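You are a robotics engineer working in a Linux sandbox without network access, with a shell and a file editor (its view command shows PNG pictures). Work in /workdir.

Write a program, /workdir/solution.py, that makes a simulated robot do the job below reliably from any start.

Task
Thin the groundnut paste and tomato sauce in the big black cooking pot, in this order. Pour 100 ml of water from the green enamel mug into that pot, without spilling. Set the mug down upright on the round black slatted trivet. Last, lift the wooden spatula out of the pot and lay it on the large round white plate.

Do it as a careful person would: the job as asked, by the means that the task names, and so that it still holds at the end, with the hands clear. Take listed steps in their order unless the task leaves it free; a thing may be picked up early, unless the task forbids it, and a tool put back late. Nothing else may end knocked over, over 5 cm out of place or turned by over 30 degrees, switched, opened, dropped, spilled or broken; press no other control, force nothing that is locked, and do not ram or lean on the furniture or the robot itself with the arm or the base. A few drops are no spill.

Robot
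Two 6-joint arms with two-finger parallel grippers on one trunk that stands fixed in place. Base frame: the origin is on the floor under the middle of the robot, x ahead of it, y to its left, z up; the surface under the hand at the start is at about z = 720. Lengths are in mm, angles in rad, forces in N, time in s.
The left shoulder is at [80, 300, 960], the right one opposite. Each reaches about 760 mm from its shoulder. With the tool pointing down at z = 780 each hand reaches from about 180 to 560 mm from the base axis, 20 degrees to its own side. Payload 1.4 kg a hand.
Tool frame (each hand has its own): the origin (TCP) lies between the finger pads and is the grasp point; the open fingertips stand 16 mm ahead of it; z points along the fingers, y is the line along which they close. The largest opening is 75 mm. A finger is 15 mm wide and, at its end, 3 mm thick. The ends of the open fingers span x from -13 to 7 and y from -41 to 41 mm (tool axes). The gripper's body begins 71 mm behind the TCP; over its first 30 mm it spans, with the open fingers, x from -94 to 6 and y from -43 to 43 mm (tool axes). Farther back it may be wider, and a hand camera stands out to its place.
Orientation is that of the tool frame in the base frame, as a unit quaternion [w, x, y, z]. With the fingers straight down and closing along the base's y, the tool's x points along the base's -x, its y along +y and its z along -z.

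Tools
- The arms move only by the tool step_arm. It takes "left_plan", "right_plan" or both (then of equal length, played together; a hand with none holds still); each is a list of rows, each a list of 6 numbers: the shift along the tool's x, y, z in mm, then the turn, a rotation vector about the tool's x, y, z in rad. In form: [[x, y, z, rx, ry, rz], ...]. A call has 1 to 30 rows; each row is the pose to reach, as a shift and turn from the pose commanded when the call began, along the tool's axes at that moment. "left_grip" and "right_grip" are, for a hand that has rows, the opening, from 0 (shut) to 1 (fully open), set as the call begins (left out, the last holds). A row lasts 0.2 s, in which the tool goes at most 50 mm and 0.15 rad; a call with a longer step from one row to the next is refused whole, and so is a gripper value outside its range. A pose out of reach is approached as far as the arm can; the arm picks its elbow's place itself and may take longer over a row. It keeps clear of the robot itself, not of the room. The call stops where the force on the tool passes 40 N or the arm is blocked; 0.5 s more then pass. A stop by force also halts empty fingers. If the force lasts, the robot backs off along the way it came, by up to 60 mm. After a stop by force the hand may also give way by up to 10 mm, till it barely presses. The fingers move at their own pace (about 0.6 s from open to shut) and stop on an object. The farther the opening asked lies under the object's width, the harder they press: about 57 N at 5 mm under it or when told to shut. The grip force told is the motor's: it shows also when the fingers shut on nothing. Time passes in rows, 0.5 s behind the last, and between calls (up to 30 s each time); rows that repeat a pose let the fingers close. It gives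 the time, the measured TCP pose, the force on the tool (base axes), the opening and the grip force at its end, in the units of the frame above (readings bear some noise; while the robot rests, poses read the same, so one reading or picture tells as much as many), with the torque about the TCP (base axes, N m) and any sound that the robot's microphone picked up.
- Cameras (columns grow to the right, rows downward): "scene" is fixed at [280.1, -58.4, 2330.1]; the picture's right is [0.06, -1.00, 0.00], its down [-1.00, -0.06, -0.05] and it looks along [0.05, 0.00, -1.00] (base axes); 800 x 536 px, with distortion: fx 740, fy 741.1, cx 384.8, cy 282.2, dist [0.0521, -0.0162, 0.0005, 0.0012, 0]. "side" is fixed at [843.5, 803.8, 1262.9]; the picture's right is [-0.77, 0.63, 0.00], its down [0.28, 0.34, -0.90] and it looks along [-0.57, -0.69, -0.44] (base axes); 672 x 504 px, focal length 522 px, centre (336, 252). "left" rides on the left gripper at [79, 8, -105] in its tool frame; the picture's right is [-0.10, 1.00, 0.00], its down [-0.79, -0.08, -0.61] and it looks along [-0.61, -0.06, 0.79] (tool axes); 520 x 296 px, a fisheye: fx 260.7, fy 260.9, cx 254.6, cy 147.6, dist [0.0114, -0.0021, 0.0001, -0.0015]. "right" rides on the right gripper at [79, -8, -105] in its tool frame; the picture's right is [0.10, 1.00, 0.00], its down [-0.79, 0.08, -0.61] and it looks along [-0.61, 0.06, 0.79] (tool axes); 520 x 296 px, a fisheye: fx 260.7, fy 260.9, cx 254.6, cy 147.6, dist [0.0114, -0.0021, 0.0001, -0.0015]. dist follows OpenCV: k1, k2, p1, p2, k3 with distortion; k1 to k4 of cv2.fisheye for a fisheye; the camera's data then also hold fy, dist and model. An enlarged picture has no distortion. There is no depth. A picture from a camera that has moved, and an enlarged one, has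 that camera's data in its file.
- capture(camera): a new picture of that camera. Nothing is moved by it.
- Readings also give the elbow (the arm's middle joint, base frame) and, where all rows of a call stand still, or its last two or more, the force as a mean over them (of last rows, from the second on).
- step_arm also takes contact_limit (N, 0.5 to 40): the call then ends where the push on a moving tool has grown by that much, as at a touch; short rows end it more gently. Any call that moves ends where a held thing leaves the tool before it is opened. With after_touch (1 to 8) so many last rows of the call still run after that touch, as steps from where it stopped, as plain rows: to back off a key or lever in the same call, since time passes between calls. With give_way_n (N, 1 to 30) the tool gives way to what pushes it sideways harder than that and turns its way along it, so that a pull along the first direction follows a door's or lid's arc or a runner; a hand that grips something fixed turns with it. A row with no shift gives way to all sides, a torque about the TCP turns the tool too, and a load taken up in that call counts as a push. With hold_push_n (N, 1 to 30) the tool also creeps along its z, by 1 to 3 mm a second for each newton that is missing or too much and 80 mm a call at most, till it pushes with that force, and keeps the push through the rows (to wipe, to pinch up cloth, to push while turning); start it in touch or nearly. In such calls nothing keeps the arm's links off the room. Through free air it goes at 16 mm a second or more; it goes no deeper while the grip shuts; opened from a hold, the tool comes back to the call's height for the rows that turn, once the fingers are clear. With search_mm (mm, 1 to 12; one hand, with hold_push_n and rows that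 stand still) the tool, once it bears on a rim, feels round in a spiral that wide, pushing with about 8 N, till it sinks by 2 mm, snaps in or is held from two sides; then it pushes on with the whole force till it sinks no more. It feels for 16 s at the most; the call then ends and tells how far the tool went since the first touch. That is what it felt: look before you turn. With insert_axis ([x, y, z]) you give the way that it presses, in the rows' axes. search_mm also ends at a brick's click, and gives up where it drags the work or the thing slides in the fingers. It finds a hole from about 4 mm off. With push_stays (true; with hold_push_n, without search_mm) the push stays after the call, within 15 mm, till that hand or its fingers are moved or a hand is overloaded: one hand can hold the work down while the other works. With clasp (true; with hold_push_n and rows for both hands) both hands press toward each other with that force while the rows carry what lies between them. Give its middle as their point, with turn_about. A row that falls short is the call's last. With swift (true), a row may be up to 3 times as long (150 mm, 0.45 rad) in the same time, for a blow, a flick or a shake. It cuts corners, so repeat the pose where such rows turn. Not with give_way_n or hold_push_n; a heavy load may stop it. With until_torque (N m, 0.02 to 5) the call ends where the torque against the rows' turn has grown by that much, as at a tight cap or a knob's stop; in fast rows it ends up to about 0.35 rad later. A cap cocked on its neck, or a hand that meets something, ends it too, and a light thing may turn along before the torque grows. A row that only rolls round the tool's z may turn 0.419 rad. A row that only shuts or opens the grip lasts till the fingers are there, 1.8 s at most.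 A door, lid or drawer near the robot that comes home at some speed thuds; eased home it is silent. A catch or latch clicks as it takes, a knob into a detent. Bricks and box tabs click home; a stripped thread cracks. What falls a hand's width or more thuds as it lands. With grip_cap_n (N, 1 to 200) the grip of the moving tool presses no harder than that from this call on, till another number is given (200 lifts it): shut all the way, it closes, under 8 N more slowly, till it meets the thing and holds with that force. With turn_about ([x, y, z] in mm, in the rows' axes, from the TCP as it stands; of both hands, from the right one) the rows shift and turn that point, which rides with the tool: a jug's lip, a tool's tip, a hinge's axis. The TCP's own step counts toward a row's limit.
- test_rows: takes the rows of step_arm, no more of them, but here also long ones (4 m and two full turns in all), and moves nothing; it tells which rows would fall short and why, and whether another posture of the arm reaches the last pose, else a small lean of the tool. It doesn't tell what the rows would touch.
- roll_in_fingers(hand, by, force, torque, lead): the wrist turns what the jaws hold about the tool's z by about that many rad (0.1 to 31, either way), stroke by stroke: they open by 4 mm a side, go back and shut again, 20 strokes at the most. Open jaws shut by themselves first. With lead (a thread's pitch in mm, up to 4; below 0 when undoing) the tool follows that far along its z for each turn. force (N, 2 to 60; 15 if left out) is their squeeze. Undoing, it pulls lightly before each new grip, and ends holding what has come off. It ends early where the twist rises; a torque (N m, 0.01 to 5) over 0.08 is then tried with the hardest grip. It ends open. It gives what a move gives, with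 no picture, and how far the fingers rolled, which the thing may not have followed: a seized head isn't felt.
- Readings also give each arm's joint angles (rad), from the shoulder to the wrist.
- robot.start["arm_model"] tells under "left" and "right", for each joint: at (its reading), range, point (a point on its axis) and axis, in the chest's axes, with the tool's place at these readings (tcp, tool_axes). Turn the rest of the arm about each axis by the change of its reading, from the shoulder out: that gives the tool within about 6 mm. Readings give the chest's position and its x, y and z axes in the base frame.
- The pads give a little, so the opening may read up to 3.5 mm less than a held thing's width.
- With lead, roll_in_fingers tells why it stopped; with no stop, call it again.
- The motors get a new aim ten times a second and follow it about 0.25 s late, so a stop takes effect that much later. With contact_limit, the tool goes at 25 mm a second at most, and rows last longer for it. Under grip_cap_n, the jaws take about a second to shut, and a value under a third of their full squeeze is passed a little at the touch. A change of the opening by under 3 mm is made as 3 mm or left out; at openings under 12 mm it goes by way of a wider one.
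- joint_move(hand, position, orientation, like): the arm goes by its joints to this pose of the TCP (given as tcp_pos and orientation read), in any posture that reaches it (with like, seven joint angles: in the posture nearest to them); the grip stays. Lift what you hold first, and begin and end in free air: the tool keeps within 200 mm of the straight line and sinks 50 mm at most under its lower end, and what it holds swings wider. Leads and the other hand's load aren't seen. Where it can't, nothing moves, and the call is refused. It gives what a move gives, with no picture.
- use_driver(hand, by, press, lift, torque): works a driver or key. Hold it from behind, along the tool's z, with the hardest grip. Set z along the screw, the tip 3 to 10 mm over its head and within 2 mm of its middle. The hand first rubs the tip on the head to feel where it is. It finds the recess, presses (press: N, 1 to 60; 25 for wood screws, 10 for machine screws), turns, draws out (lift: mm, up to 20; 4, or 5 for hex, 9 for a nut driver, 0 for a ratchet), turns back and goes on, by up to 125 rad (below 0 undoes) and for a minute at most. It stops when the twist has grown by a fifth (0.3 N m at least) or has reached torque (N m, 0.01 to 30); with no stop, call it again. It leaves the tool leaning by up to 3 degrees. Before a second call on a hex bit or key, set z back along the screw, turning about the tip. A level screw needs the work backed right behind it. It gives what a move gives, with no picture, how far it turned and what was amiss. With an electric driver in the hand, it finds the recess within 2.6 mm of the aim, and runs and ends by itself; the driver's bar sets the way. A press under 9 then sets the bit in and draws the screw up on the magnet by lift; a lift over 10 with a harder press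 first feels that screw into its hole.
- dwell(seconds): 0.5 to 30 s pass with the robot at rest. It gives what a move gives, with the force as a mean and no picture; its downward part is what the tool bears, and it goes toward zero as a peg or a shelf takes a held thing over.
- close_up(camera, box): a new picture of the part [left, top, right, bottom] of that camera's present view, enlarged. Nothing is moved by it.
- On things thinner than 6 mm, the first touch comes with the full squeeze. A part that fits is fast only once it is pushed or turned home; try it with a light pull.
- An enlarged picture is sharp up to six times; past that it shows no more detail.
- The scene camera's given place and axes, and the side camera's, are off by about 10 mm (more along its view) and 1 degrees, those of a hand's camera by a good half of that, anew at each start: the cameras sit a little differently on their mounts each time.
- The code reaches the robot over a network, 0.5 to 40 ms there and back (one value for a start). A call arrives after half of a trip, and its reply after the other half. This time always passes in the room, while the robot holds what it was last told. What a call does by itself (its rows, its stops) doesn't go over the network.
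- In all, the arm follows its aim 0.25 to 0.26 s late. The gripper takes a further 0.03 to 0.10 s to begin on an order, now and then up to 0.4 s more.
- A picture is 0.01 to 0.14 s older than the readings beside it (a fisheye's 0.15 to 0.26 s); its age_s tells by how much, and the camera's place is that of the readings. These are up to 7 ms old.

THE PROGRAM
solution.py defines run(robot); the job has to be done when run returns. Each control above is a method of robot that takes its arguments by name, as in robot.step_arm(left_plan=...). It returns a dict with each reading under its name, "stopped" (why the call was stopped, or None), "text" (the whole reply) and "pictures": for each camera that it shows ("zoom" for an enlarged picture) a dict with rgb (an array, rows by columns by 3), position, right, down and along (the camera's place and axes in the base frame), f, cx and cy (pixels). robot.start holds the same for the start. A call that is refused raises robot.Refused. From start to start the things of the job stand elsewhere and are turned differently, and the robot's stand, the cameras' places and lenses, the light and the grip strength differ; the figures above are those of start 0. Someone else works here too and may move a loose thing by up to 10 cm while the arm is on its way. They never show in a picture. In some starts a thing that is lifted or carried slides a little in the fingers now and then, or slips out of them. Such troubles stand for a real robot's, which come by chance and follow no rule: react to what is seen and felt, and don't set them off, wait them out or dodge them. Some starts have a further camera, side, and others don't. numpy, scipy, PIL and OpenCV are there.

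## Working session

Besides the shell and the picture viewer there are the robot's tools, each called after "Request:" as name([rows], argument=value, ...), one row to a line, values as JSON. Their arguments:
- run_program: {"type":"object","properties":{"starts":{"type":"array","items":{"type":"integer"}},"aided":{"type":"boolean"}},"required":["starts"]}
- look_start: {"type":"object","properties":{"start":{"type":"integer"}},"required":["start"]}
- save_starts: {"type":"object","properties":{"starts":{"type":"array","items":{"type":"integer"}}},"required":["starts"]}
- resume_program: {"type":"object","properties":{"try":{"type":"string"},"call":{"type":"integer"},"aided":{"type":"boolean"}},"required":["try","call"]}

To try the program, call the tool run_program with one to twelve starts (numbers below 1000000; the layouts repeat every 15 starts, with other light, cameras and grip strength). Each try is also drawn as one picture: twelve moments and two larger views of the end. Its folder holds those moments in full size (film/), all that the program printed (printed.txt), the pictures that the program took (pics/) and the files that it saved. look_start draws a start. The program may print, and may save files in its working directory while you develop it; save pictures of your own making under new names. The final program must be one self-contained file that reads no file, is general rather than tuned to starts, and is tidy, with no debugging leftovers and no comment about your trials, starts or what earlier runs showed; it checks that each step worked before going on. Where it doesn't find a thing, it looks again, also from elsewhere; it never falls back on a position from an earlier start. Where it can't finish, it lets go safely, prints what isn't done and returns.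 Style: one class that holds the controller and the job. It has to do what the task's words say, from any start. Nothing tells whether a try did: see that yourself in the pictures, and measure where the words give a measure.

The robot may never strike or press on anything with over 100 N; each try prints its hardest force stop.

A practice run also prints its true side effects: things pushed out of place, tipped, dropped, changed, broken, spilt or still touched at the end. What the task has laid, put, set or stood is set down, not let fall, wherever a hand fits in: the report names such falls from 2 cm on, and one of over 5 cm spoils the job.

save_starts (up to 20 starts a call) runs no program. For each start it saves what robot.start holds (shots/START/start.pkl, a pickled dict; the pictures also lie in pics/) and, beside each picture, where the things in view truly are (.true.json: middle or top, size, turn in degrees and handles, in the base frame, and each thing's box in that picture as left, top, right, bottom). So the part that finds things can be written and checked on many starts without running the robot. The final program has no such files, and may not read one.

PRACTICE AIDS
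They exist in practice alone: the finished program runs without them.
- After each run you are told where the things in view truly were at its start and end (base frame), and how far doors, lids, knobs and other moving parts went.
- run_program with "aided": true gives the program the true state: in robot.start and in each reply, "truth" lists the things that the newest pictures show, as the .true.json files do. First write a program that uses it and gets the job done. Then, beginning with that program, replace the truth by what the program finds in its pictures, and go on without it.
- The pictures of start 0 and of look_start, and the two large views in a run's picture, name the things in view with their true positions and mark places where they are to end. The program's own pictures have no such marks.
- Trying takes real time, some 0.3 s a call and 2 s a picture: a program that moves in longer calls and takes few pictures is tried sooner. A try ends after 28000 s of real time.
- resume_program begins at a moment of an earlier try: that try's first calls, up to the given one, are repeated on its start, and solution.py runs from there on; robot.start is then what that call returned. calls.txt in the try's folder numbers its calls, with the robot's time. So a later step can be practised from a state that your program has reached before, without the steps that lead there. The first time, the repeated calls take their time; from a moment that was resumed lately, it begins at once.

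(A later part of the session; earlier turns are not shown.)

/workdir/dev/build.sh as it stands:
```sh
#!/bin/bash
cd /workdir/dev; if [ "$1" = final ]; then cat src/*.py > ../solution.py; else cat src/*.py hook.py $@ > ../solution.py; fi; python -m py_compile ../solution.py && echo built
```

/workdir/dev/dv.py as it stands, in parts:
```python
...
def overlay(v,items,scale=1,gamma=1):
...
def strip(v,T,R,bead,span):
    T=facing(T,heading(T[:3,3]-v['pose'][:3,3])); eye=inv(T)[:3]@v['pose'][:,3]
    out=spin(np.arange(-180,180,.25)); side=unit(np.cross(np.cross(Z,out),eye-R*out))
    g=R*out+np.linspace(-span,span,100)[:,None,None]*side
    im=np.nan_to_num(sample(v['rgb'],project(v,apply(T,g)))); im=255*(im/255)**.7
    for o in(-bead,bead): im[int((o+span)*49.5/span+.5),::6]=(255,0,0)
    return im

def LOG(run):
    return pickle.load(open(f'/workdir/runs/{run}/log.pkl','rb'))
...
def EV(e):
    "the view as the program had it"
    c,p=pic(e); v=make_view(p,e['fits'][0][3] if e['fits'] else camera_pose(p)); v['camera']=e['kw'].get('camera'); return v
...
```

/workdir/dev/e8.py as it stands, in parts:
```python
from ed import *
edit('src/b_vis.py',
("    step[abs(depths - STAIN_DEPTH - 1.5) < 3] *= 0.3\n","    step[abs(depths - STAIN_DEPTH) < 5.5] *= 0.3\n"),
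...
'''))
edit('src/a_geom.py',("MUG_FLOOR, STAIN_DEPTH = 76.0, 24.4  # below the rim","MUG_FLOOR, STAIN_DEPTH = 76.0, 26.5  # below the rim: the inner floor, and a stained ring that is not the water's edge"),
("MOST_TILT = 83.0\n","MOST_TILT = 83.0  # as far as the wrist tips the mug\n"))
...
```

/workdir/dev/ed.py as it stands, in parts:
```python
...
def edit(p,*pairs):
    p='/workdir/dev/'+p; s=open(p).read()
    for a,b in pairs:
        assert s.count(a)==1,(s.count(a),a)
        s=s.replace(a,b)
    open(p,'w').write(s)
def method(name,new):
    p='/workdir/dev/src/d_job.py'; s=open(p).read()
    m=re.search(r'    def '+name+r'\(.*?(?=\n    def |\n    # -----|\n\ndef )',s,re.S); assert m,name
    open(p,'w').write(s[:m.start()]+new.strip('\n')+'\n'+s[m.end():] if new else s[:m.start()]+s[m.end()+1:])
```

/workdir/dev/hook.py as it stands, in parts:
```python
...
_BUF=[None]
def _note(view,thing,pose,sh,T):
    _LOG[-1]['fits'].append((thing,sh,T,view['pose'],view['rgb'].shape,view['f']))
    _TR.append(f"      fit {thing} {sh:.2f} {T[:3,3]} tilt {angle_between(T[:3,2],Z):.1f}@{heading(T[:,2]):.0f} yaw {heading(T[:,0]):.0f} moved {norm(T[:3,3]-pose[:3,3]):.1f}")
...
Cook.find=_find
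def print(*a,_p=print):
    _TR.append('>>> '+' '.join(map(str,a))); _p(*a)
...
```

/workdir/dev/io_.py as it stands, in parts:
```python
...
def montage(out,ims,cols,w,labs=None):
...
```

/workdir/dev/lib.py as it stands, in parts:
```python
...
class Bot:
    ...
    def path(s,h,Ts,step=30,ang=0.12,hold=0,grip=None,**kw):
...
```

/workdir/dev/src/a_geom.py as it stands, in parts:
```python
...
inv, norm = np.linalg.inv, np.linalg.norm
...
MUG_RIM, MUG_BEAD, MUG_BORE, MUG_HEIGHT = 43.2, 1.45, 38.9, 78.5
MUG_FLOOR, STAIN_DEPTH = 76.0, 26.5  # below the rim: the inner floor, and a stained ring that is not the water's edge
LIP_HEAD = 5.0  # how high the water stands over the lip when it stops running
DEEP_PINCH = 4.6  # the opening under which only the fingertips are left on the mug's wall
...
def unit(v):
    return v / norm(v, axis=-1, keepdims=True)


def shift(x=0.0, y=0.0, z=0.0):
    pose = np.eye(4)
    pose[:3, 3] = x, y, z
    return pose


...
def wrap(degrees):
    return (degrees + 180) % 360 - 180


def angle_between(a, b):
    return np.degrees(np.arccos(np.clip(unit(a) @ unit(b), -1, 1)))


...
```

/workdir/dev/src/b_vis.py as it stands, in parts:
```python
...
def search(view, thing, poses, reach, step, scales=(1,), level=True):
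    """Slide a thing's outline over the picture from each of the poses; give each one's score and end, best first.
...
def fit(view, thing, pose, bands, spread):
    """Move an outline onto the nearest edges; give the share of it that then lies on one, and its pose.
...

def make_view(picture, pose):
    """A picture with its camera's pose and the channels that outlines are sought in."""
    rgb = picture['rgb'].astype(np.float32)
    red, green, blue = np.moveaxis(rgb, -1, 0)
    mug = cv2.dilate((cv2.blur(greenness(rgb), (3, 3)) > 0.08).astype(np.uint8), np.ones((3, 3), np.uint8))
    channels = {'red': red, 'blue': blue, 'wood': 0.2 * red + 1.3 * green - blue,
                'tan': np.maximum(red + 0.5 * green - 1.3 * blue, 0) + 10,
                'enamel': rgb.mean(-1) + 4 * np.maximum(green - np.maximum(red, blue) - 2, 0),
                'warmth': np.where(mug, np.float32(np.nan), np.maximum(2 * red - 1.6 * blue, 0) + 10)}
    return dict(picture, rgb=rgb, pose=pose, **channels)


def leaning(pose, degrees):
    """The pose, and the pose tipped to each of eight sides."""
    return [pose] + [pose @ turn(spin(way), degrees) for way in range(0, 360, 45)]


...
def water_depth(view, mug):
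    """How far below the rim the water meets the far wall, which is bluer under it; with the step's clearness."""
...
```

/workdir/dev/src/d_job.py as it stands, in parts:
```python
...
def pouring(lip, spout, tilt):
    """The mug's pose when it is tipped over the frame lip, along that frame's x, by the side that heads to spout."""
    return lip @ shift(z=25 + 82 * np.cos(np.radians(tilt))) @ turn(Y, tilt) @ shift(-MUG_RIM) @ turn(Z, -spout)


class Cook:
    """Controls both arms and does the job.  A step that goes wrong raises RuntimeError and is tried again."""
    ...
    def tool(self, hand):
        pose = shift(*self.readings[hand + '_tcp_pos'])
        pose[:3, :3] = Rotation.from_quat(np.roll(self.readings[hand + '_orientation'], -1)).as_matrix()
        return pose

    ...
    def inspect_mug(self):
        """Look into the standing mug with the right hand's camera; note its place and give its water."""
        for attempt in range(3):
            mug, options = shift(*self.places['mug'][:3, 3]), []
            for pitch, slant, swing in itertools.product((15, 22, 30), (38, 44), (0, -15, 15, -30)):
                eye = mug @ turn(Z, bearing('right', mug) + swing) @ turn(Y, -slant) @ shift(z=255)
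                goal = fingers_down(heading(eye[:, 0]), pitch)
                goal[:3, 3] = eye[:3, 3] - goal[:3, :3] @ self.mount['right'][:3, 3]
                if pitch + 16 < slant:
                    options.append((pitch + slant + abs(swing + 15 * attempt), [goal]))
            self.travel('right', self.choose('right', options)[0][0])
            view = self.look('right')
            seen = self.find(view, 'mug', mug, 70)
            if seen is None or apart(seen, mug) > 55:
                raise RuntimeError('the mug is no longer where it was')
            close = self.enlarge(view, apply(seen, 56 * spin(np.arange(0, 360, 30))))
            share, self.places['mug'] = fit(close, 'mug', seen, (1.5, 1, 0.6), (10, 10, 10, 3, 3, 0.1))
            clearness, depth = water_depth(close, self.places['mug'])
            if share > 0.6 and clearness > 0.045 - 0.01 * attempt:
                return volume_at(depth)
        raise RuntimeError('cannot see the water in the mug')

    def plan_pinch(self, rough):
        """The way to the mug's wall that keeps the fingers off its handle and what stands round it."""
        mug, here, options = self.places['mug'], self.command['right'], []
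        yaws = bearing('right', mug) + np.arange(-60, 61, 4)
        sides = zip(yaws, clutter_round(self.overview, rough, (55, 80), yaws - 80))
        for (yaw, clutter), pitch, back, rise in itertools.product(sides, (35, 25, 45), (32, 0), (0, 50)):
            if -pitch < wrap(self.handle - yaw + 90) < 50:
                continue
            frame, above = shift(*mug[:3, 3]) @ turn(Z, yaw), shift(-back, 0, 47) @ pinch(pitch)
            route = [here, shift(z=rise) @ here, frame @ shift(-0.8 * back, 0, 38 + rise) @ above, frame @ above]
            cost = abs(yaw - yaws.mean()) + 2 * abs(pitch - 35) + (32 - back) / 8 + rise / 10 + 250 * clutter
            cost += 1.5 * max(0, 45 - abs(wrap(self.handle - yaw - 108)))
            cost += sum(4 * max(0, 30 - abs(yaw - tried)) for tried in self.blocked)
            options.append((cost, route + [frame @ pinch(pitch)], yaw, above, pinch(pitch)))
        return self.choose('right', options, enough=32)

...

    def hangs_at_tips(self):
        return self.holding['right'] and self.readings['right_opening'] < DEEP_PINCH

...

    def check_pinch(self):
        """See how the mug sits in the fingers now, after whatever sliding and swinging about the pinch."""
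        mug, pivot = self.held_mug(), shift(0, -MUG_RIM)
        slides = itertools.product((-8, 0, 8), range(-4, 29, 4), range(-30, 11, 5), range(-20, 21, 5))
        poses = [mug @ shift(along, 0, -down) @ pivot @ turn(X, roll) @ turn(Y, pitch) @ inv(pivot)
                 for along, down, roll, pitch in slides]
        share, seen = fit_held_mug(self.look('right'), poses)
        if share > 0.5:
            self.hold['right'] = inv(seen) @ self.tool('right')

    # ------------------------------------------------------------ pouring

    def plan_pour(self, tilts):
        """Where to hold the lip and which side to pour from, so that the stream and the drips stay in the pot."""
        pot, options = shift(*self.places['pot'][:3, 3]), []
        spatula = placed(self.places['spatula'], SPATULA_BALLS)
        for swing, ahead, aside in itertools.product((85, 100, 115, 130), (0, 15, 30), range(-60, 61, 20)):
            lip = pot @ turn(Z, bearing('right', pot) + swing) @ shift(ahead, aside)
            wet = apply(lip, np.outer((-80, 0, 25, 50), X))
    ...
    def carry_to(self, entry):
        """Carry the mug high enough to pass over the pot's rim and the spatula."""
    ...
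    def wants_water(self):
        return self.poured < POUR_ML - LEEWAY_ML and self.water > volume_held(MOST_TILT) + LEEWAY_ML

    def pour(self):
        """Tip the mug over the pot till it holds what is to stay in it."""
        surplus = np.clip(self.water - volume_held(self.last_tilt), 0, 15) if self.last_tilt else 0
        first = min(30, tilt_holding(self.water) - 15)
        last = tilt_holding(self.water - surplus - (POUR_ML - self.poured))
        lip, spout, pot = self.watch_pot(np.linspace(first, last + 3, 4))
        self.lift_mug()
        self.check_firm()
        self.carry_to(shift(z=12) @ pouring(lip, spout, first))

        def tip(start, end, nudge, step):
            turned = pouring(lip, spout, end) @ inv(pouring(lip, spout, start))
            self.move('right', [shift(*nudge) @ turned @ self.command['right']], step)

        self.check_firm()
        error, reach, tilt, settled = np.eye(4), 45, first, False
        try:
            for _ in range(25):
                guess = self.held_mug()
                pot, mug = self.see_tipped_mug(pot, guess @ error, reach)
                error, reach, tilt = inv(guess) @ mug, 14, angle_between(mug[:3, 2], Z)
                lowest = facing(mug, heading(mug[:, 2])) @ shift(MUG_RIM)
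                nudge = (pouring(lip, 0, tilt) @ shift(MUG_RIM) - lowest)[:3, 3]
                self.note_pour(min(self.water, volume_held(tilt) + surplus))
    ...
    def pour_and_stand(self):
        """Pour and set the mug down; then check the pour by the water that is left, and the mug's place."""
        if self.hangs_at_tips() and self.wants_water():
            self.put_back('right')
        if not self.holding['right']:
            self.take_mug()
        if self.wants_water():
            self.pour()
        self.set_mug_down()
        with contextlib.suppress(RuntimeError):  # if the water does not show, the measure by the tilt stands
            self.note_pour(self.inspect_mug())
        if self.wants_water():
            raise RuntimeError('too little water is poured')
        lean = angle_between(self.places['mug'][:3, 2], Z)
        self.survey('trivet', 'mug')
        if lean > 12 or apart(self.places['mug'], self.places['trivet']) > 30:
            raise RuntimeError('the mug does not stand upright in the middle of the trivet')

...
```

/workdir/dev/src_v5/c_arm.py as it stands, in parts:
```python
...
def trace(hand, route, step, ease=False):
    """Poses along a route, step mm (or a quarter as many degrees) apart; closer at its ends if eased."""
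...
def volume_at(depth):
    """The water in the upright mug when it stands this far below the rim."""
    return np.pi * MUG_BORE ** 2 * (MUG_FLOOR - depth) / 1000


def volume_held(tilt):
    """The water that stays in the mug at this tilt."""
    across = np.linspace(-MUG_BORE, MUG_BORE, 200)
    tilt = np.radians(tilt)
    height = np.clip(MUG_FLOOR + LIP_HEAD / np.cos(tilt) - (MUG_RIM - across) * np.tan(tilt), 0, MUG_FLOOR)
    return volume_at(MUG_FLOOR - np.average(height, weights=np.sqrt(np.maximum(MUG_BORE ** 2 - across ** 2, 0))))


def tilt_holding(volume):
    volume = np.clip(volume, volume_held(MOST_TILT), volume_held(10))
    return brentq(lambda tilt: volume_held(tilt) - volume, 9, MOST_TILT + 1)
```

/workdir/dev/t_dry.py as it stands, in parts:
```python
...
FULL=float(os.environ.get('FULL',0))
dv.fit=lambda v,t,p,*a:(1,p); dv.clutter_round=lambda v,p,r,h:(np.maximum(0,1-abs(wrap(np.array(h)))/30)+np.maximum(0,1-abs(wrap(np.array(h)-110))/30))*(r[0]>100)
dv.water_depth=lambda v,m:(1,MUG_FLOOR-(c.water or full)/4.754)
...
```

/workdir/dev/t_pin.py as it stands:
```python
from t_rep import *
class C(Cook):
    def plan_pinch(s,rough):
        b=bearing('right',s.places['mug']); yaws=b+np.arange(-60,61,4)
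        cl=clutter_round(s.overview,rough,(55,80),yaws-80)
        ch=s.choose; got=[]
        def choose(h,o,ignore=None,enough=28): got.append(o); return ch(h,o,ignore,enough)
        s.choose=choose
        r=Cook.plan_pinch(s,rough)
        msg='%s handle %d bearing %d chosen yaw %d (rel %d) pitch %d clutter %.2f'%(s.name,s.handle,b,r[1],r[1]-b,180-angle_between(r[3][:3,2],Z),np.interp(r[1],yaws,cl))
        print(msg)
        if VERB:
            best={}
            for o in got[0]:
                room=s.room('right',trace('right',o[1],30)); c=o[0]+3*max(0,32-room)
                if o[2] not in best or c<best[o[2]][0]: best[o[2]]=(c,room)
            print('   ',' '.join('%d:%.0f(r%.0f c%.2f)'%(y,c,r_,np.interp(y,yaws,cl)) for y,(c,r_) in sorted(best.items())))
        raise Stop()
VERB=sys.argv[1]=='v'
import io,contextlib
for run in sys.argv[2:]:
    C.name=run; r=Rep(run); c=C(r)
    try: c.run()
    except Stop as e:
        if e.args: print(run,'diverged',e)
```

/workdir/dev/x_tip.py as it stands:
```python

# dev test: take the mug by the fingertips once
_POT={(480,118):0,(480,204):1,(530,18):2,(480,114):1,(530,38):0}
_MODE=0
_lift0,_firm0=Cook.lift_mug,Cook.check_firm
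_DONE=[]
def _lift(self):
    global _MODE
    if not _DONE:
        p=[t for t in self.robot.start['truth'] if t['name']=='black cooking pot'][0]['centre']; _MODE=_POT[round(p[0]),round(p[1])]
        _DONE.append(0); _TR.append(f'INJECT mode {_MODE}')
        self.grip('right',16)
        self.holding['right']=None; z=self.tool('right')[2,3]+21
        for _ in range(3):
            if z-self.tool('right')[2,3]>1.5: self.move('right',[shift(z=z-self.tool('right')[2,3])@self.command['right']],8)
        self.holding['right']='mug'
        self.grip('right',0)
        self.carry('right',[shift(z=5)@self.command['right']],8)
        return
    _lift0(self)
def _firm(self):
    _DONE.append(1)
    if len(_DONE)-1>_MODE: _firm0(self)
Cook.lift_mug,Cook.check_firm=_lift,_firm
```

View /workdir/view/a.png

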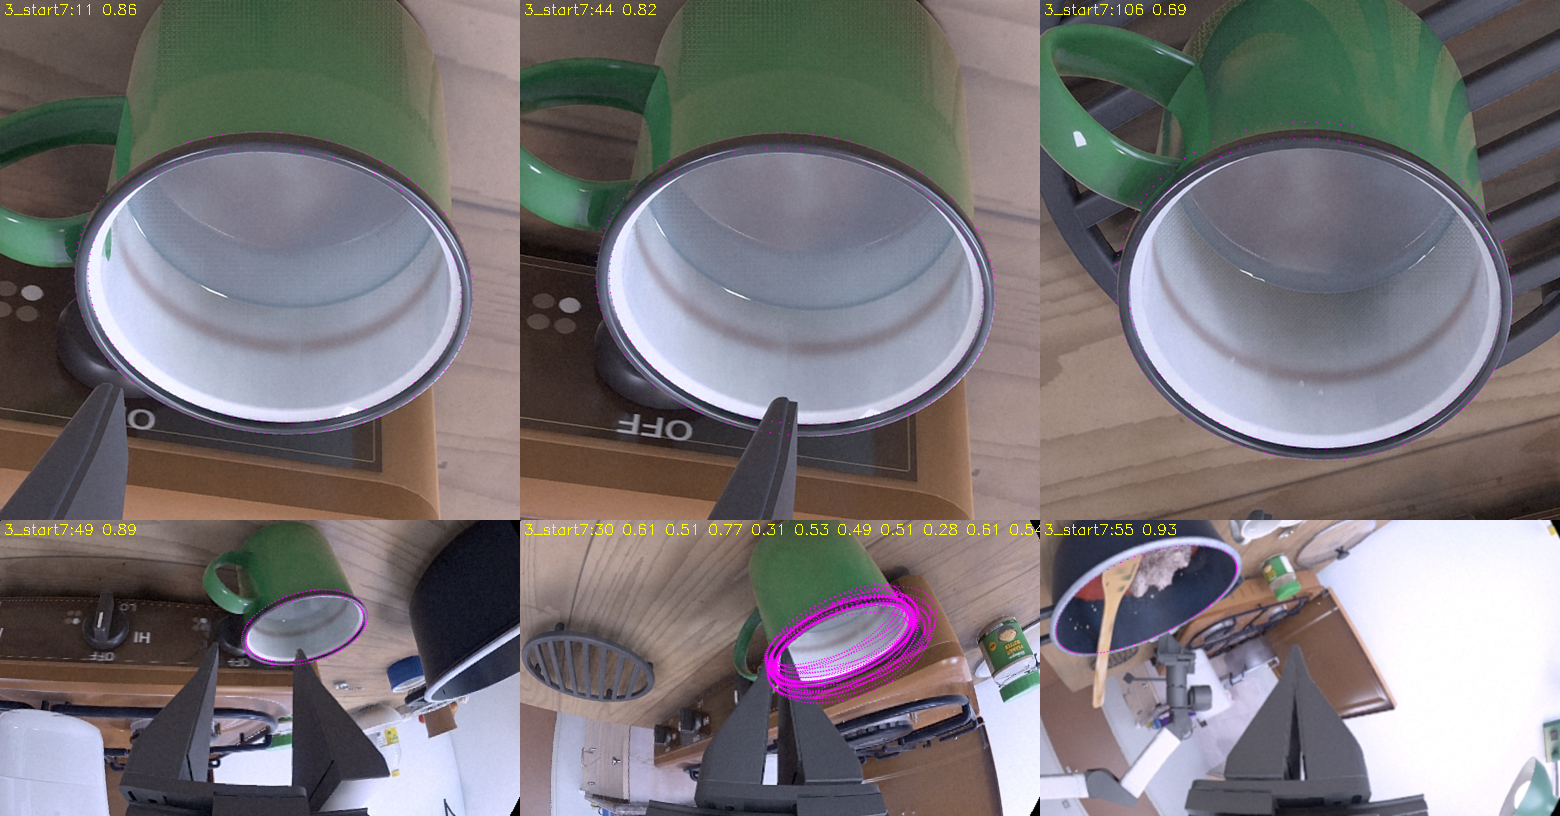

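```bash
cd /workdir/dev; cat > t_lv2.py <<'E'
from dv import *
import re
for f in sorted(glob.glob('/workdir/runs/*/trace.txt')):
    run=f.split('/')[-2]
    if run[:3] not in('012','013','021','022','023','019'): continue
    T=open(f).read().split('\n')
    k=[i for i,l in enumerate(T) if 'TILT' in l]
    if not k: continue
    k=k[-1]; tilt=float(re.search(r'TILT ([\d.]+)',T[k])[1])
    tr=re.search(r'mug\[.*?\]y-?\d+t(\d+)',T[k-2])
    w=[(i,l) for i,l in enumerate(T) if l.strip().startswith('water')]
    a=[(i,l) for i,l in w if i>k]; b=[(i,l) for i,l in w if i<k]
    if not a: continue
    d=lambda x:float(x[1].split()[2]); sh=lambda x:T[x[0]-1].split()[2]
    print(run[:3],run[9:].rjust(3),'tilt %.1f'%tilt,'true',tr and tr[1],'model %.0f'%volume_held(tilt),'read %.0f'%volume_at(d(a[0])),'diff %+.0f'%(volume_at(d(a[0]))-volume_held(tilt)),'share',sh(b[-1]),sh(a[0]),T[a[0][0]-1].split('tilt')[1].split()[0],'full %.0f'%volume_at(d(b[-1])))
E
python t_lv2.py; python - <<'E'
from dv import *
L=LOG('023_start7'); e=L[106]; v=EV(e); P=e['fits'][0][2]
ims=[overlay(v,[('mug',P)],1)]
print(P[:3,3],water_depth(v,P))
out=[]
for p in leaning(P,3):
    for s in (-6,0,6):
        sh,Q=fit(v,'mug',shift(*s*unit((P-v['pose'])[:3,3]))@p,(2,1.5,1,.6),(10,10,10,3,3,.1)); out.append((sh,Q))
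out.sort(key=lambda x:-x[0])
for sh,Q in out[:27:4]: print('%.2f'%sh,Q[:3,3],'%.1f'%angle_between(Q[:3,2],Z),water_depth(v,Q))
ims.append(overlay(v,[('mug',out[0][1])],1))
montage('a.png',ims,2,760,['as run','best'])
E
```

```text
012  10 tilt 70.7 true 71 model 49 read 50 diff +1 share 0.94 0.86 1.8@123 full 148
012  12 tilt 66.7 true 66 model 66 read 62 diff -4 share 0.86 0.76 3.0@-46 full 164
012  14 tilt 64.7 true 64 model 74 read 71 diff -3 share 0.88 0.84 1.4@-64 full 176
012   6 tilt 68.6 true 68 model 58 read 58 diff +0 share 0.83 0.85 3.2@148 full 157
012   7 tilt 64.8 true 64 model 74 read 68 diff -7 share 0.83 0.85 2.8@74 full 173
012   8 tilt 69.5 true 69 model 54 read 56 diff +2 share 0.85 0.85 3.0@-168 full 153
013 105 tilt 66.6 true None model 66 read 69 diff +4 share 0.85 0.88 1.4@-110 full 164
013 106 tilt 66.4 true None model 67 read 64 diff -3 share 0.91 0.84 2.9@59 full 167
013 107 tilt 72.6 true None model 43 read 47 diff +4 share 0.88 0.84 2.6@-58 full 144
013 108 tilt 70.5 true None model 50 read 54 diff +4 share 0.87 0.83 2.9@-109 full 149
013 110 tilt 66.0 true None model 69 read 71 diff +2 share 0.86 0.83 3.8@173 full 171
013 112 tilt 76.2 true None model 30 read 35 diff +5 share 0.81 0.87 3.1@71 full 137
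019 105 tilt 66.8 true 66 model 65 read 69 diff +4 share 0.85 0.89 1.5@-107 full 164
019 108 tilt 70.5 true 70 model 50 read 49 diff -1 share 0.88 0.83 2.9@-110 full 149
021 214 tilt 66.8 true None model 65 read 67 diff +2 share 0.90 0.88 2.0@-56 full 164
021 216 tilt 73.9 true None model 38 read 42 diff +4 share 0.79 0.87 3.0@150 full 137
021 218 tilt 72.1 true None model 44 read 41 diff -3 share 0.84 0.86 3.0@-172 full 144
021 219 tilt 68.5 true None model 58 read 57 diff -1 share 0.86 0.80 3.3@8 full 159
021 220 tilt 74.2 true None model 37 read 39 diff +2 share 0.87 0.86 1.7@131 full 136
021 221 tilt 81.0 true None model 17 read 23 diff +6 share 0.93 0.86 1.9@-168 full 117
021 222 tilt 68.2 true None model 59 read 62 diff +2 share 0.86 0.84 2.8@-49 full 158
021 223 tilt 64.8 true None model 74 read 70 diff -3 share 0.84 0.85 1.2@79 full 172
021 224 tilt 63.9 true None model 78 read 75 diff -3 share 0.82 0.84 1.2@-54 full 180
021 225 tilt 65.7 true None model 70 read 68 diff -2 share 0.88 0.86 1.4@-115 full 171
022  10 tilt 71.4 true 71 model 47 read 48 diff +2 share 0.92 0.85 1.9@122 full 148
022  11 tilt 68.3 true 68 model 59 read 61 diff +2 share 0.85 0.85 1.5@-166 full 158
022   5 tilt 69.7 true 69 model 53 read 54 diff +1 share 0.90 0.85 3.7@172 full 155
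022   6 tilt 68.8 true 69 model 57 read 58 diff +1 share 0.83 0.85 3.0@149 full 156
022   7 tilt 65.2 true 65 model 72 read 73 diff +1 share 0.85 0.87 2.8@72 full 173
023  11 tilt 68.8 true 68 model 57 read 55 diff -2 share 0.82 0.86 1.5@-165 full 158
023  14 tilt 64.8 true 64 model 74 read 74 diff -0 share 0.85 0.86 1.3@-61 full 175
023   6 tilt 68.3 true 68 model 59 read 62 diff +3 share 0.81 0.87 3.1@148 full 157
023   7 tilt 65.5 true 65 model 71 read 62 diff -9 share 0.82 0.69 2.9@91 full 173
[ 500.36 -499.89  815.3 ] (np.float64(0.09770270602196046), np.float64(62.999999999999815))
0.86 [ 501.61 -500.36  814.63] 2.8 (np.float64(0.10228415614339559), np.float64(61.999999999999815))
0.85 [ 501.61 -500.35  814.64] 2.8 (np.float64(0.10232595642227933), np.float64(61.999999999999815))
0.84 [ 501.6  -500.35  814.65] 2.8 (np.float64(0.10230234974649696), np.float64(61.999999999999815))
0.84 [ 501.59 -500.35  814.66] 2.8 (np.float64(0.10217319484210122), np.float64(61.999999999999815))
0.84 [ 501.59 -500.35  814.66] 2.8 (np.float64(0.10209831630482392), np.float64(61.999999999999815))
0.84 [ 501.61 -500.36  814.63] 2.8 (np.float64(0.10227624388302073), np.float64(61.999999999999815))
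0.83 [ 501.59 -500.35  814.66] 2.8 (np.float64(0.10224598371065577), np.float64(61.999999999999815))
```

View /workdir/view/a.png

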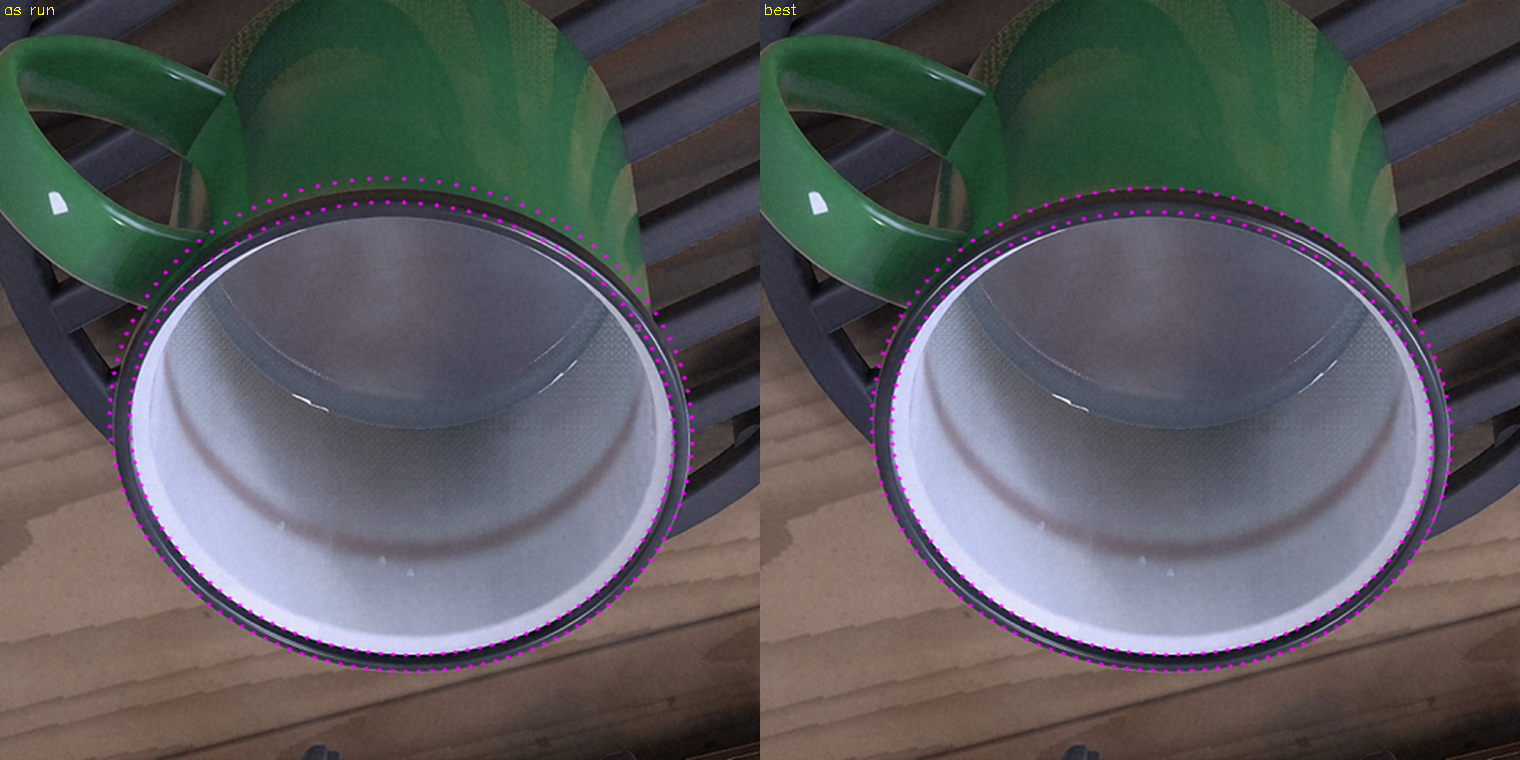

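```bash
cd /workdir/dev; cat > t_lv3.py <<'E'
from dv import *
import re
D=[]
for f in sorted(glob.glob('/workdir/runs/*/trace.txt')):
    run=f.split('/')[-2]
    if run[:3] not in('012','013','021','022','023','019'): continue
    T=open(f).read().split('\n')
    k=[i for i,l in enumerate(T) if 'TILT' in l]
    if not k: continue
    k=k[-1]; tilt=float(re.search(r'TILT ([\d.]+)',T[k])[1]); ci=int(T[k-2].split()[0])
    L=LOG(run); I=[i for i,e in enumerate(L) if 'inspect_mug' in e['who'] and e['name']=='close_up']
    a=[i for i in I if i>ci]; b=[i for i in I if i<ci]
    if not a: continue
    row=[]
    for i in (b[-1],a[0]):
        v=EV(L[i]); P=L[i-1]['fits'][0][2]
        sh,Q=max((fit(v,'mug',p,(2,1.5,1,.6),(10,10,10,3,3,.1)) for p in leaning(P,2)),key=lambda x:x[0])
        row+=[L[i]['fits'][0][1],sh,volume_at(water_depth(v,L[i]['fits'][0][2])[1]),volume_at(water_depth(v,Q)[1])]
    if abs(row[2]-row[3])>1.5 or abs(row[6]-row[7])>1.5: print(run,np.array(row))
    D.append((tilt,row[7],row[3]))
D=np.array(D); np.save('lv.npy',D)
import dv
def held(t,head,drop):
    x=np.linspace(-MUG_BORE,MUG_BORE,200); t=np.radians(t)
    h=np.clip(MUG_FLOOR-drop+head/np.cos(t)-(MUG_RIM-x)*np.tan(t),0,MUG_FLOOR)
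    return volume_at(MUG_FLOOR-np.average(h,weights=np.sqrt(np.maximum(MUG_BORE**2-x**2,0))))
r0=np.array([v-held(t,5,0) for t,v,_ in D]); print('now',r0.mean(),r0.std(),r0.min(),r0.max())
s=least_squares(lambda p:[v-held(t,*p) for t,v,_ in D],[5,0]); print(s.x,s.fun.std(),s.fun.min(),s.fun.max())
print([(t,round(held(t,5,0)),round(held(t,*s.x))) for t in (10,30,45,55,60,64,68,72,76,80,83)])
E
python t_lv3.py
```

```text
023_start7 [  0.82   0.82 173.04 173.04   0.69   0.85  61.8   66.55]
now 0.475201495237953 3.045855266078571 -6.617164966835205 6.113894203618852
[7.79 7.35] 2.400651232273643 -5.700361095782078 4.8347227560362
[(10, 347, 328), (30, 270, 251), (45, 189, 173), (55, 125, 116), (60, 97, 92), (64, 78, 75), (68, 60, 60), (72, 45, 47), (76, 31, 35), (80, 19, 25), (83, 12, 18)]
```

```bash
cd /workdir/dev; python - <<'E'
from ed import *
edit('src/a_geom.py',("LIP_HEAD = 5.0  # how high the water stands over the lip when it stops running","LIP_HEAD, LIP_DEPTH = 7.8, 7.3  # the water stops running when it stands this high over a point this far down the wall"))
edit('src/c_arm.py',("""    height = np.clip(MUG_FLOOR + LIP_HEAD / np.cos(tilt) - (MUG_RIM - across) * np.tan(tilt), 0, MUG_FLOOR)
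    return volume_at(MUG_FLOOR - np.average(height, weights=np.sqrt(np.maximum(MUG_BORE ** 2 - across ** 2, 0))))""",
"""    depth = np.clip(LIP_DEPTH - LIP_HEAD / np.cos(tilt) + (MUG_RIM - across) * np.tan(tilt), 0, MUG_FLOOR)
    return volume_at(np.average(depth, weights=np.sqrt(np.maximum(MUG_BORE ** 2 - across ** 2, 0))))"""))
edit('src/b_vis.py',("""def make_view(""","""def best_fit(view, thing, poses, bands, spread):
    return max((fit(view, thing, pose, bands, spread) for pose in poses), key=lambda fitted: fitted[0])


def make_view("""))
edit('src/d_job.py',
("""fit(close, 'mug', seen, (1.5, 1, 0.6), (10, 10, 10, 3, 3, 0.1))""","""best_fit(close, 'mug', leaning(seen, 2), (2, 1, 0.6), (10, 10, 10, 3, 3, 0.1))"""),
("""            if -pitch < wrap(self.handle - yaw + 90) < 50:
                continue
""","""            lead = wrap(self.handle - yaw + 90)  # how far round the wall the handle lies ahead of the fingers
            if -pitch < lead < 38:
                continue
"""),
("""            cost += 1.5 * max(0, 45 - abs(wrap(self.handle - yaw - 108)))
""","""            cost += 6 * max(0, 50 - lead) * (lead > 0) + 1.5 * max(0, 45 - abs(wrap(lead - 198)))
"""),
("np.arange(-60, 61, 4)\n        sides","np.arange(-68, 69, 4)\n        sides"))
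s=open('src/d_job.py').read()
a=s.index('    def hangs_at_tips'); b=s.index('    def check_pinch'); s=s[:a]+s[b:]
s=s.replace("""            self.hold['right'] = inv(seen) @ self.tool('right')
""","""            self.hold['right'] = inv(seen) @ self.tool('right')

    def hangs_at_tips(self):
        return self.readings['right_opening'] < DEEP_PINCH or self.hold['right'][2, 3] > 3

    def check_firm(self):
        self.check_pinch()
        if self.hangs_at_tips():
            raise RuntimeError('the mug has slid down to the fingertips')
""").replace("if self.hangs_at_tips() and self.wants_water():","if self.holding['right'] and self.hangs_at_tips() and self.wants_water():")
s=s.replace("""        self.carry_to(shift(z=12) @ pouring(lip, spout, first))
""","""        self.carry_to(shift(z=12) @ pouring(lip, spout, first))
        self.check_firm()
""").replace("""        self.check_firm()
        error, reach""","""        error, reach""")
open('src/d_job.py','w').write(s)
# keep the trace short: log only the chosen fit
h=open('hook.py').read()
h=h.replace("def print(*a,_p=print):","""def _quiet(f,thing):
    def g(view,*a):
        _BUF[0]=[]; o=f(view,*a); _BUF[0]=None; _note(view,thing,o[1],*o); return o
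    return g
fit_held_mug,best_fit=_quiet(fit_held_mug,'mug'),_quiet(best_fit,'mug')
_cp=Cook.check_pinch
def check_pinch(self):
    _cp(self); _TR.append(f"      HOLD {self.hold['right'][:3,3]}")
Cook.check_pinch=check_pinch
def print(*a,_p=print):""")
open('hook.py','w').write(h)
E
python - <<'E'
import sys; sys.path.insert(0,'/workdir/dev')
from dv import *
print([round(volume_held(t)) for t in (10,45,64,68,72,76,83)], tilt_holding(60))
E
sed -i 's/np.arange(-60,61,4)/np.arange(-68,69,4)/' t_pin.py; python t_pin.py n 022_start7 013_start112 021_start220 021_start221 021_start224 022_start5
sed -i "s/dv.fit=lambda v,t,p,\*a:(1,p);/dv.fit=lambda v,t,p,*a:(1,p); dv.fit_held_mug=lambda v,P:(1,c.held_mug()@shift(0,-MUG_RIM)@turn(X,5*(len(str(c.hold['right'][2,3]))<7))@shift(0,MUG_RIM));/" t_dry.py; (time python t_dry.py 0:15) 2>&1 | cut -c1-170 | tail -40
```

```text
[328, 174, 76, 60, 47, 35, 18] 68.12613419343387
022_start7 handle -89 bearing 7 chosen yaw -48 (rel -56) pitch 26 clutter 0.00
013_start112 handle -87 bearing 7 chosen yaw -48 (rel -56) pitch 26 clutter 0.04
021_start220 handle 116 bearing 8 chosen yaw 52 (rel 44) pitch 35 clutter 0.00
021_start221 handle 167 bearing 27 chosen yaw 15 (rel -12) pitch 35 clutter 0.00
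021_start224 handle -169 bearing 16 chosen yaw 12 (rel -4) pitch 35 clutter 0.23
022_start5 handle 55 bearing 21 chosen yaw 21 (rel 0) pitch 35 clutter 0.09

real	0m12.323s
user	0m12.416s
sys	0m0.048s
```

```bash
cd /workdir/dev; tail -14 t_dry.py | cut -c1-220; python t_dry.py 7 11 | cut -c1-200; python t_dry.py 15:60 | cut -c1-170 | tail -20; ./build.sh x_tip.py
```

```text
        return g('black cooking pot'),g('enamel mug')-16*spin(m['yaw'])[:2],m['yaw'],g('trivet'),g('dinner plate'),170
    U=np.random.default_rng(n).uniform
    while 1:
        x=U(430,530); pot=np.array([x,U(10,210)])
        mug=pot+[U(-120,105),-U(255,375)]; tv=np.array([U(340,520),U(-520,-325)]); pl=pot+[U(-115,-70),U(300,410)]
        if norm(pot-[60,-300])<665 and norm(mug-pot)>272 and norm(tv-mug)>195 and tv[1]<mug[1]-180 and pl[1]<540 and norm(mug-[60,-300])<570: return pot,mug,U(-180,180),tv,pl,U(130,190)
a=sys.argv[1:]; N=range(15) if not a else range(*map(int,a[0].split(':'))) if ':' in a[0] else map(int,a)
for n in N:
    pot,mug,hd,tv,pl,full=layout(n); full=FULL or full; r=R(n); c=Dry(r); c.handle=hd
    c.T=dict(mug=shift(*mug,798.5),pot=shift(*pot,838.5),plate=shift(*pl,744),trivet=shift(*tv,738),spatula=shift(pot[0]-60,pot[1]-73,816)@turn(Z,64)@turn(Y,34))
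    o=io.StringIO()
    with contextlib.redirect_stdout(o),contextlib.suppress(SystemError): c.run()
    L=list(dict.fromkeys(l for l in o.getvalue().split('\n') if l.startswith(('  ','Trou','Not'))))
    if L or os.environ.get('V'): print('layout',n,'pot',pot.round(),'mug',mug.round(),round(hd),'t',round(r.t),'pinch',getattr(c,'pin',None),'pour',getattr(c,'info',None),*['\n'+l for l in L[:4]])
layout 21 pot [526. 145.] mug [ 450. -190.] -100 t 125 pinch (12, 36, 102) pour (array([-36.,   2.]), 144, 120) 
    carry_to room 13 cost 1 0.0s
layout 27 pot [459. 199.] mug [430. -78.] 91 t 123 pinch (0, 36, 73) pour (array([-38., -19.]), 136, 120) 
    carry_to room 11 cost 1 0.0s
layout 59 pot [440. 197.] mug [ 416. -143.] -92 t 124 pinch (12, 36, 88) pour (array([-13., -15.]), 138, 120) 
    carry_to room 7 cost 1 0.0s
built
```

Request:
run_program(starts=[7,11,10], aided=true)

```text
start 7: the program ran to its end; ended at 227 s after 154 calls; force stops 0; side effects: none; picture: runs/024_start7/film.png
truly, at the start (base frame, mm): enamel mug middle [623.0, -237.0, 760.0], turned -88.0 degrees; black cooking pot middle [530.0, 38.0, 780.0], turned 180.0 degrees; trivet top [512.0, -491.0, 738.0], turned 99.0 degrees; wooden spatula middle [470.0, -35.0, 816.0], turned 64.0 degrees; dinner plate middle [434.0, 353.0, 732.0], turned 173.0 degrees; trivet middle [512.0, -491.0, 729.0], turned 99.0 degrees; front left ring knob middle [667.0, -255.0, 767.0], turned to 0.0 degrees (shut 0.0, open 160.0); back left ring knob middle [667.0, -365.0, 767.0], turned to 0.0 degrees (shut 0.0, open 160.0); groundnut bowl middle [675.0, 328.0, 754.0], turned 180.0 degrees; milk jug middle [665.0, 163.0, 770.0], turned -80.0 degrees; kitchen scale tare button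 middle [639.0, 468.0, 739.0], slid to -0.0 (shut 0.0, open 2.0); plastic jug middle [720.0, -423.0, 937.0], turned -4.0 degrees; back right ring knob middle [667.0, -500.0, 767.0], turned to 0.0 degrees (shut 0.0, open 160.0); groundnut paste middle [583.0, -2.0, 743.0]; large burner cap middle [808.0, -299.0, 830.0], turned -180.0 degrees; kitchen scale middle [725.0, 523.0, 729.0], turned -90.0 degrees
truly, at the end (base frame, mm): enamel mug middle [504.0, -512.0, 778.0], turned -77.0 degrees; black cooking pot middle [530.0, 38.0, 780.0], turned 180.0 degrees; trivet top [512.0, -491.0, 738.0], turned 99.0 degrees; wooden spatula middle [435.0, 357.0, 748.0], turned 63.0 degrees; dinner plate middle [434.0, 353.0, 732.0], turned 173.0 degrees; trivet middle [512.0, -491.0, 729.0], turned 99.0 degrees
truly, parts that move: front left ring knob turns from 0 (shut) to 160 (open) degrees: 0 at the start, 0 to 0.3 on the way, 0 at the end; back left ring knob turns from 0 (shut) to 160 (open) degrees: 0 at the start, 0 to 0 on the way, 0 at the end; kitchen scale tare button slides from 0 (shut) to 2 (open) mm: -0 at the start, -0 to -0 on the way, -0 at the end; back right ring knob turns from 0 (shut) to 160 (open) degrees: 0 at the start, 0 to 0 on the way, 0 at the end; front right ring knob turns from 0 (shut) to 160 (open) degrees: 0 at the start, 0 to 0 on the way, 0 at the end
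Trouble: the mug has slid down to the fingertips.
About 101 ml of water went into the pot.
The job is done.

start 11: the program ran to its end; ended at 229 s after 149 calls; force stops 0; side effects: none; picture: runs/024_start11/film.png
truly, at the start (base frame, mm): enamel mug middle [472.0, -85.0, 760.0], turned 168.0 degrees; black cooking pot middle [480.0, 204.0, 780.0], turned 180.0 degrees; trivet top [409.0, -335.0, 738.0], turned -30.0 degrees; wooden spatula middle [420.0, 131.0, 816.0], turned 64.0 degrees; dinner plate middle [410.0, 504.0, 732.0], turned 180.0 degrees; trivet middle [409.0, -335.0, 729.0], turned -30.0 degrees; groundnut paste middle [533.0, 164.0, 743.0]; milk jug middle [615.0, 329.0, 770.0], turned -80.0 degrees; back left ring knob middle [617.0, -265.0, 767.0], turned to 0.0 degrees (shut 0.0, open 160.0); back right ring knob middle [617.0, -400.0, 767.0], turned to 0.0 degrees (shut 0.0, open 160.0); plastic jug middle [670.0, -323.0, 937.0], turned -4.0 degrees; front left ring knob middle [617.0, -155.0, 767.0], turned to 0.0 degrees (shut 0.0, open 160.0); front right ring knob middle [617.0, -510.0, 767.0], turned to 0.0 degrees (shut 0.0, open 160.0); groundnut bowl middle [625.0, 494.0, 754.0], turned 180.0 degrees; salt dish middle [735.0, 324.0, 743.0], turned 180.0 degrees; large burner cap middle [758.0, -199.0, 830.0], turned -180.0 degrees
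truly, at the end (base frame, mm): enamel mug middle [407.0, -323.0, 778.0], turned 140.0 degrees; black cooking pot middle [480.0, 204.0, 780.0], turned 180.0 degrees; trivet top [409.0, -335.0, 738.0], turned -30.0 degrees; wooden spatula middle [419.0, 503.0, 748.0], turned 55.0 degrees; dinner plate middle [410.0, 504.0, 732.0], turned 180.0 degrees; trivet middle [409.0, -335.0, 729.0], turned -30.0 degrees
truly, parts that move: back left ring knob turns from 0 (shut) to 160 (open) degrees: 0 at the start, 0 to 0 on the way, 0 at the end; back right ring knob turns from 0 (shut) to 160 (open) degrees: 0 at the start, 0 to 0 on the way, 0 at the end; front left ring knob turns from 0 (shut) to 160 (open) degrees: 0 at the start, 0 to 0 on the way, 0 at the end; front right ring knob turns from 0 (shut) to 160 (open) degrees: 0 at the start, 0 to 0 on the way, 0 at the end; kitchen scale tare button slides from 0 (shut) to 2 (open) mm: -0 at the start, -0 to -0 on the way, -0 at the end
Trouble: the mug has slid down to the fingertips.
About 97 ml of water went into the pot.
The job is done.

start 10: the program ran to its end; ended at 286 s after 182 calls; force stops 0; side effects: spilled 32 ml or g; something was spilt; picture: runs/024_start10/film.png
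truly, at the start (base frame, mm): enamel mug middle [357.0, -239.0, 760.0], turned 114.0 degrees; black cooking pot middle [480.0, 114.0, 780.0], turned 180.0 degrees; trivet top [395.0, -436.0, 738.0], turned 77.0 degrees; wooden spatula middle [420.0, 41.0, 816.0], turned 64.0 degrees; dinner plate middle [378.0, 451.0, 732.0], turned 95.0 degrees; trivet middle [395.0, -436.0, 729.0], turned 77.0 degrees; milk jug middle [615.0, 239.0, 770.0], turned -80.0 degrees; front left ring knob middle [617.0, -255.0, 767.0], turned to 0.0 degrees (shut 0.0, open 160.0); back left ring knob middle [617.0, -365.0, 767.0], turned to 0.0 degrees (shut 0.0, open 160.0); groundnut bowl middle [625.0, 404.0, 754.0], turned 180.0 degrees; groundnut paste middle [533.0, 74.0, 743.0]; plastic jug middle [670.0, -423.0, 937.0], turned -4.0 degrees; back right ring knob middle [617.0, -500.0, 767.0], turned to 0.0 degrees (shut 0.0, open 160.0); kitchen scale tare button middle [589.0, 544.0, 739.0], slid to -0.0 (shut 0.0, open 2.0); large burner cap middle [758.0, -299.0, 830.0], turned -180.0 degrees; salt dish middle [735.0, 234.0, 743.0], turned 180.0 degrees
truly, at the end (base frame, mm): enamel mug middle [406.0, -426.0, 778.0], turned 36.0 degrees; black cooking pot middle [480.0, 114.0, 780.0], turned 180.0 degrees; trivet top [395.0, -436.0, 738.0], turned 77.0 degrees; wooden spatula middle [384.0, 452.0, 748.0], turned 62.0 degrees; dinner plate middle [378.0, 451.0, 732.0], turned 95.0 degrees; trivet middle [395.0, -436.0, 729.0], turned 77.0 degrees
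truly, parts that move: front left ring knob turns from 0 (shut) to 160 (open) degrees: 0 at the start, 0 to 0 on the way, 0 at the end; back left ring knob turns from 0 (shut) to 160 (open) degrees: 0 at the start, 0 to 0 on the way, 0 at the end; back right ring knob turns from 0 (shut) to 160 (open) degrees: 0 at the start, 0 to 0 on the way, 0 at the end; kitchen scale tare button slides from 0 (shut) to 2 (open) mm: -0 at the start, -0 to -0 on the way, -0 at the end; front right ring knob turns from 0 (shut) to 160 (open) degrees: 0 at the start, 0 to 0 on the way, 0 at the end
Trouble: the mug has slid down to the fingertips.
Trouble: stopped in row 6 (right hand): the held thing left the tool; the commanded pose is now the measured one.
The mug slipped out of the fingers on the way.
About 98 ml of water went into the pot.
Not done: spill nothing (about 31 ml were lost).
```

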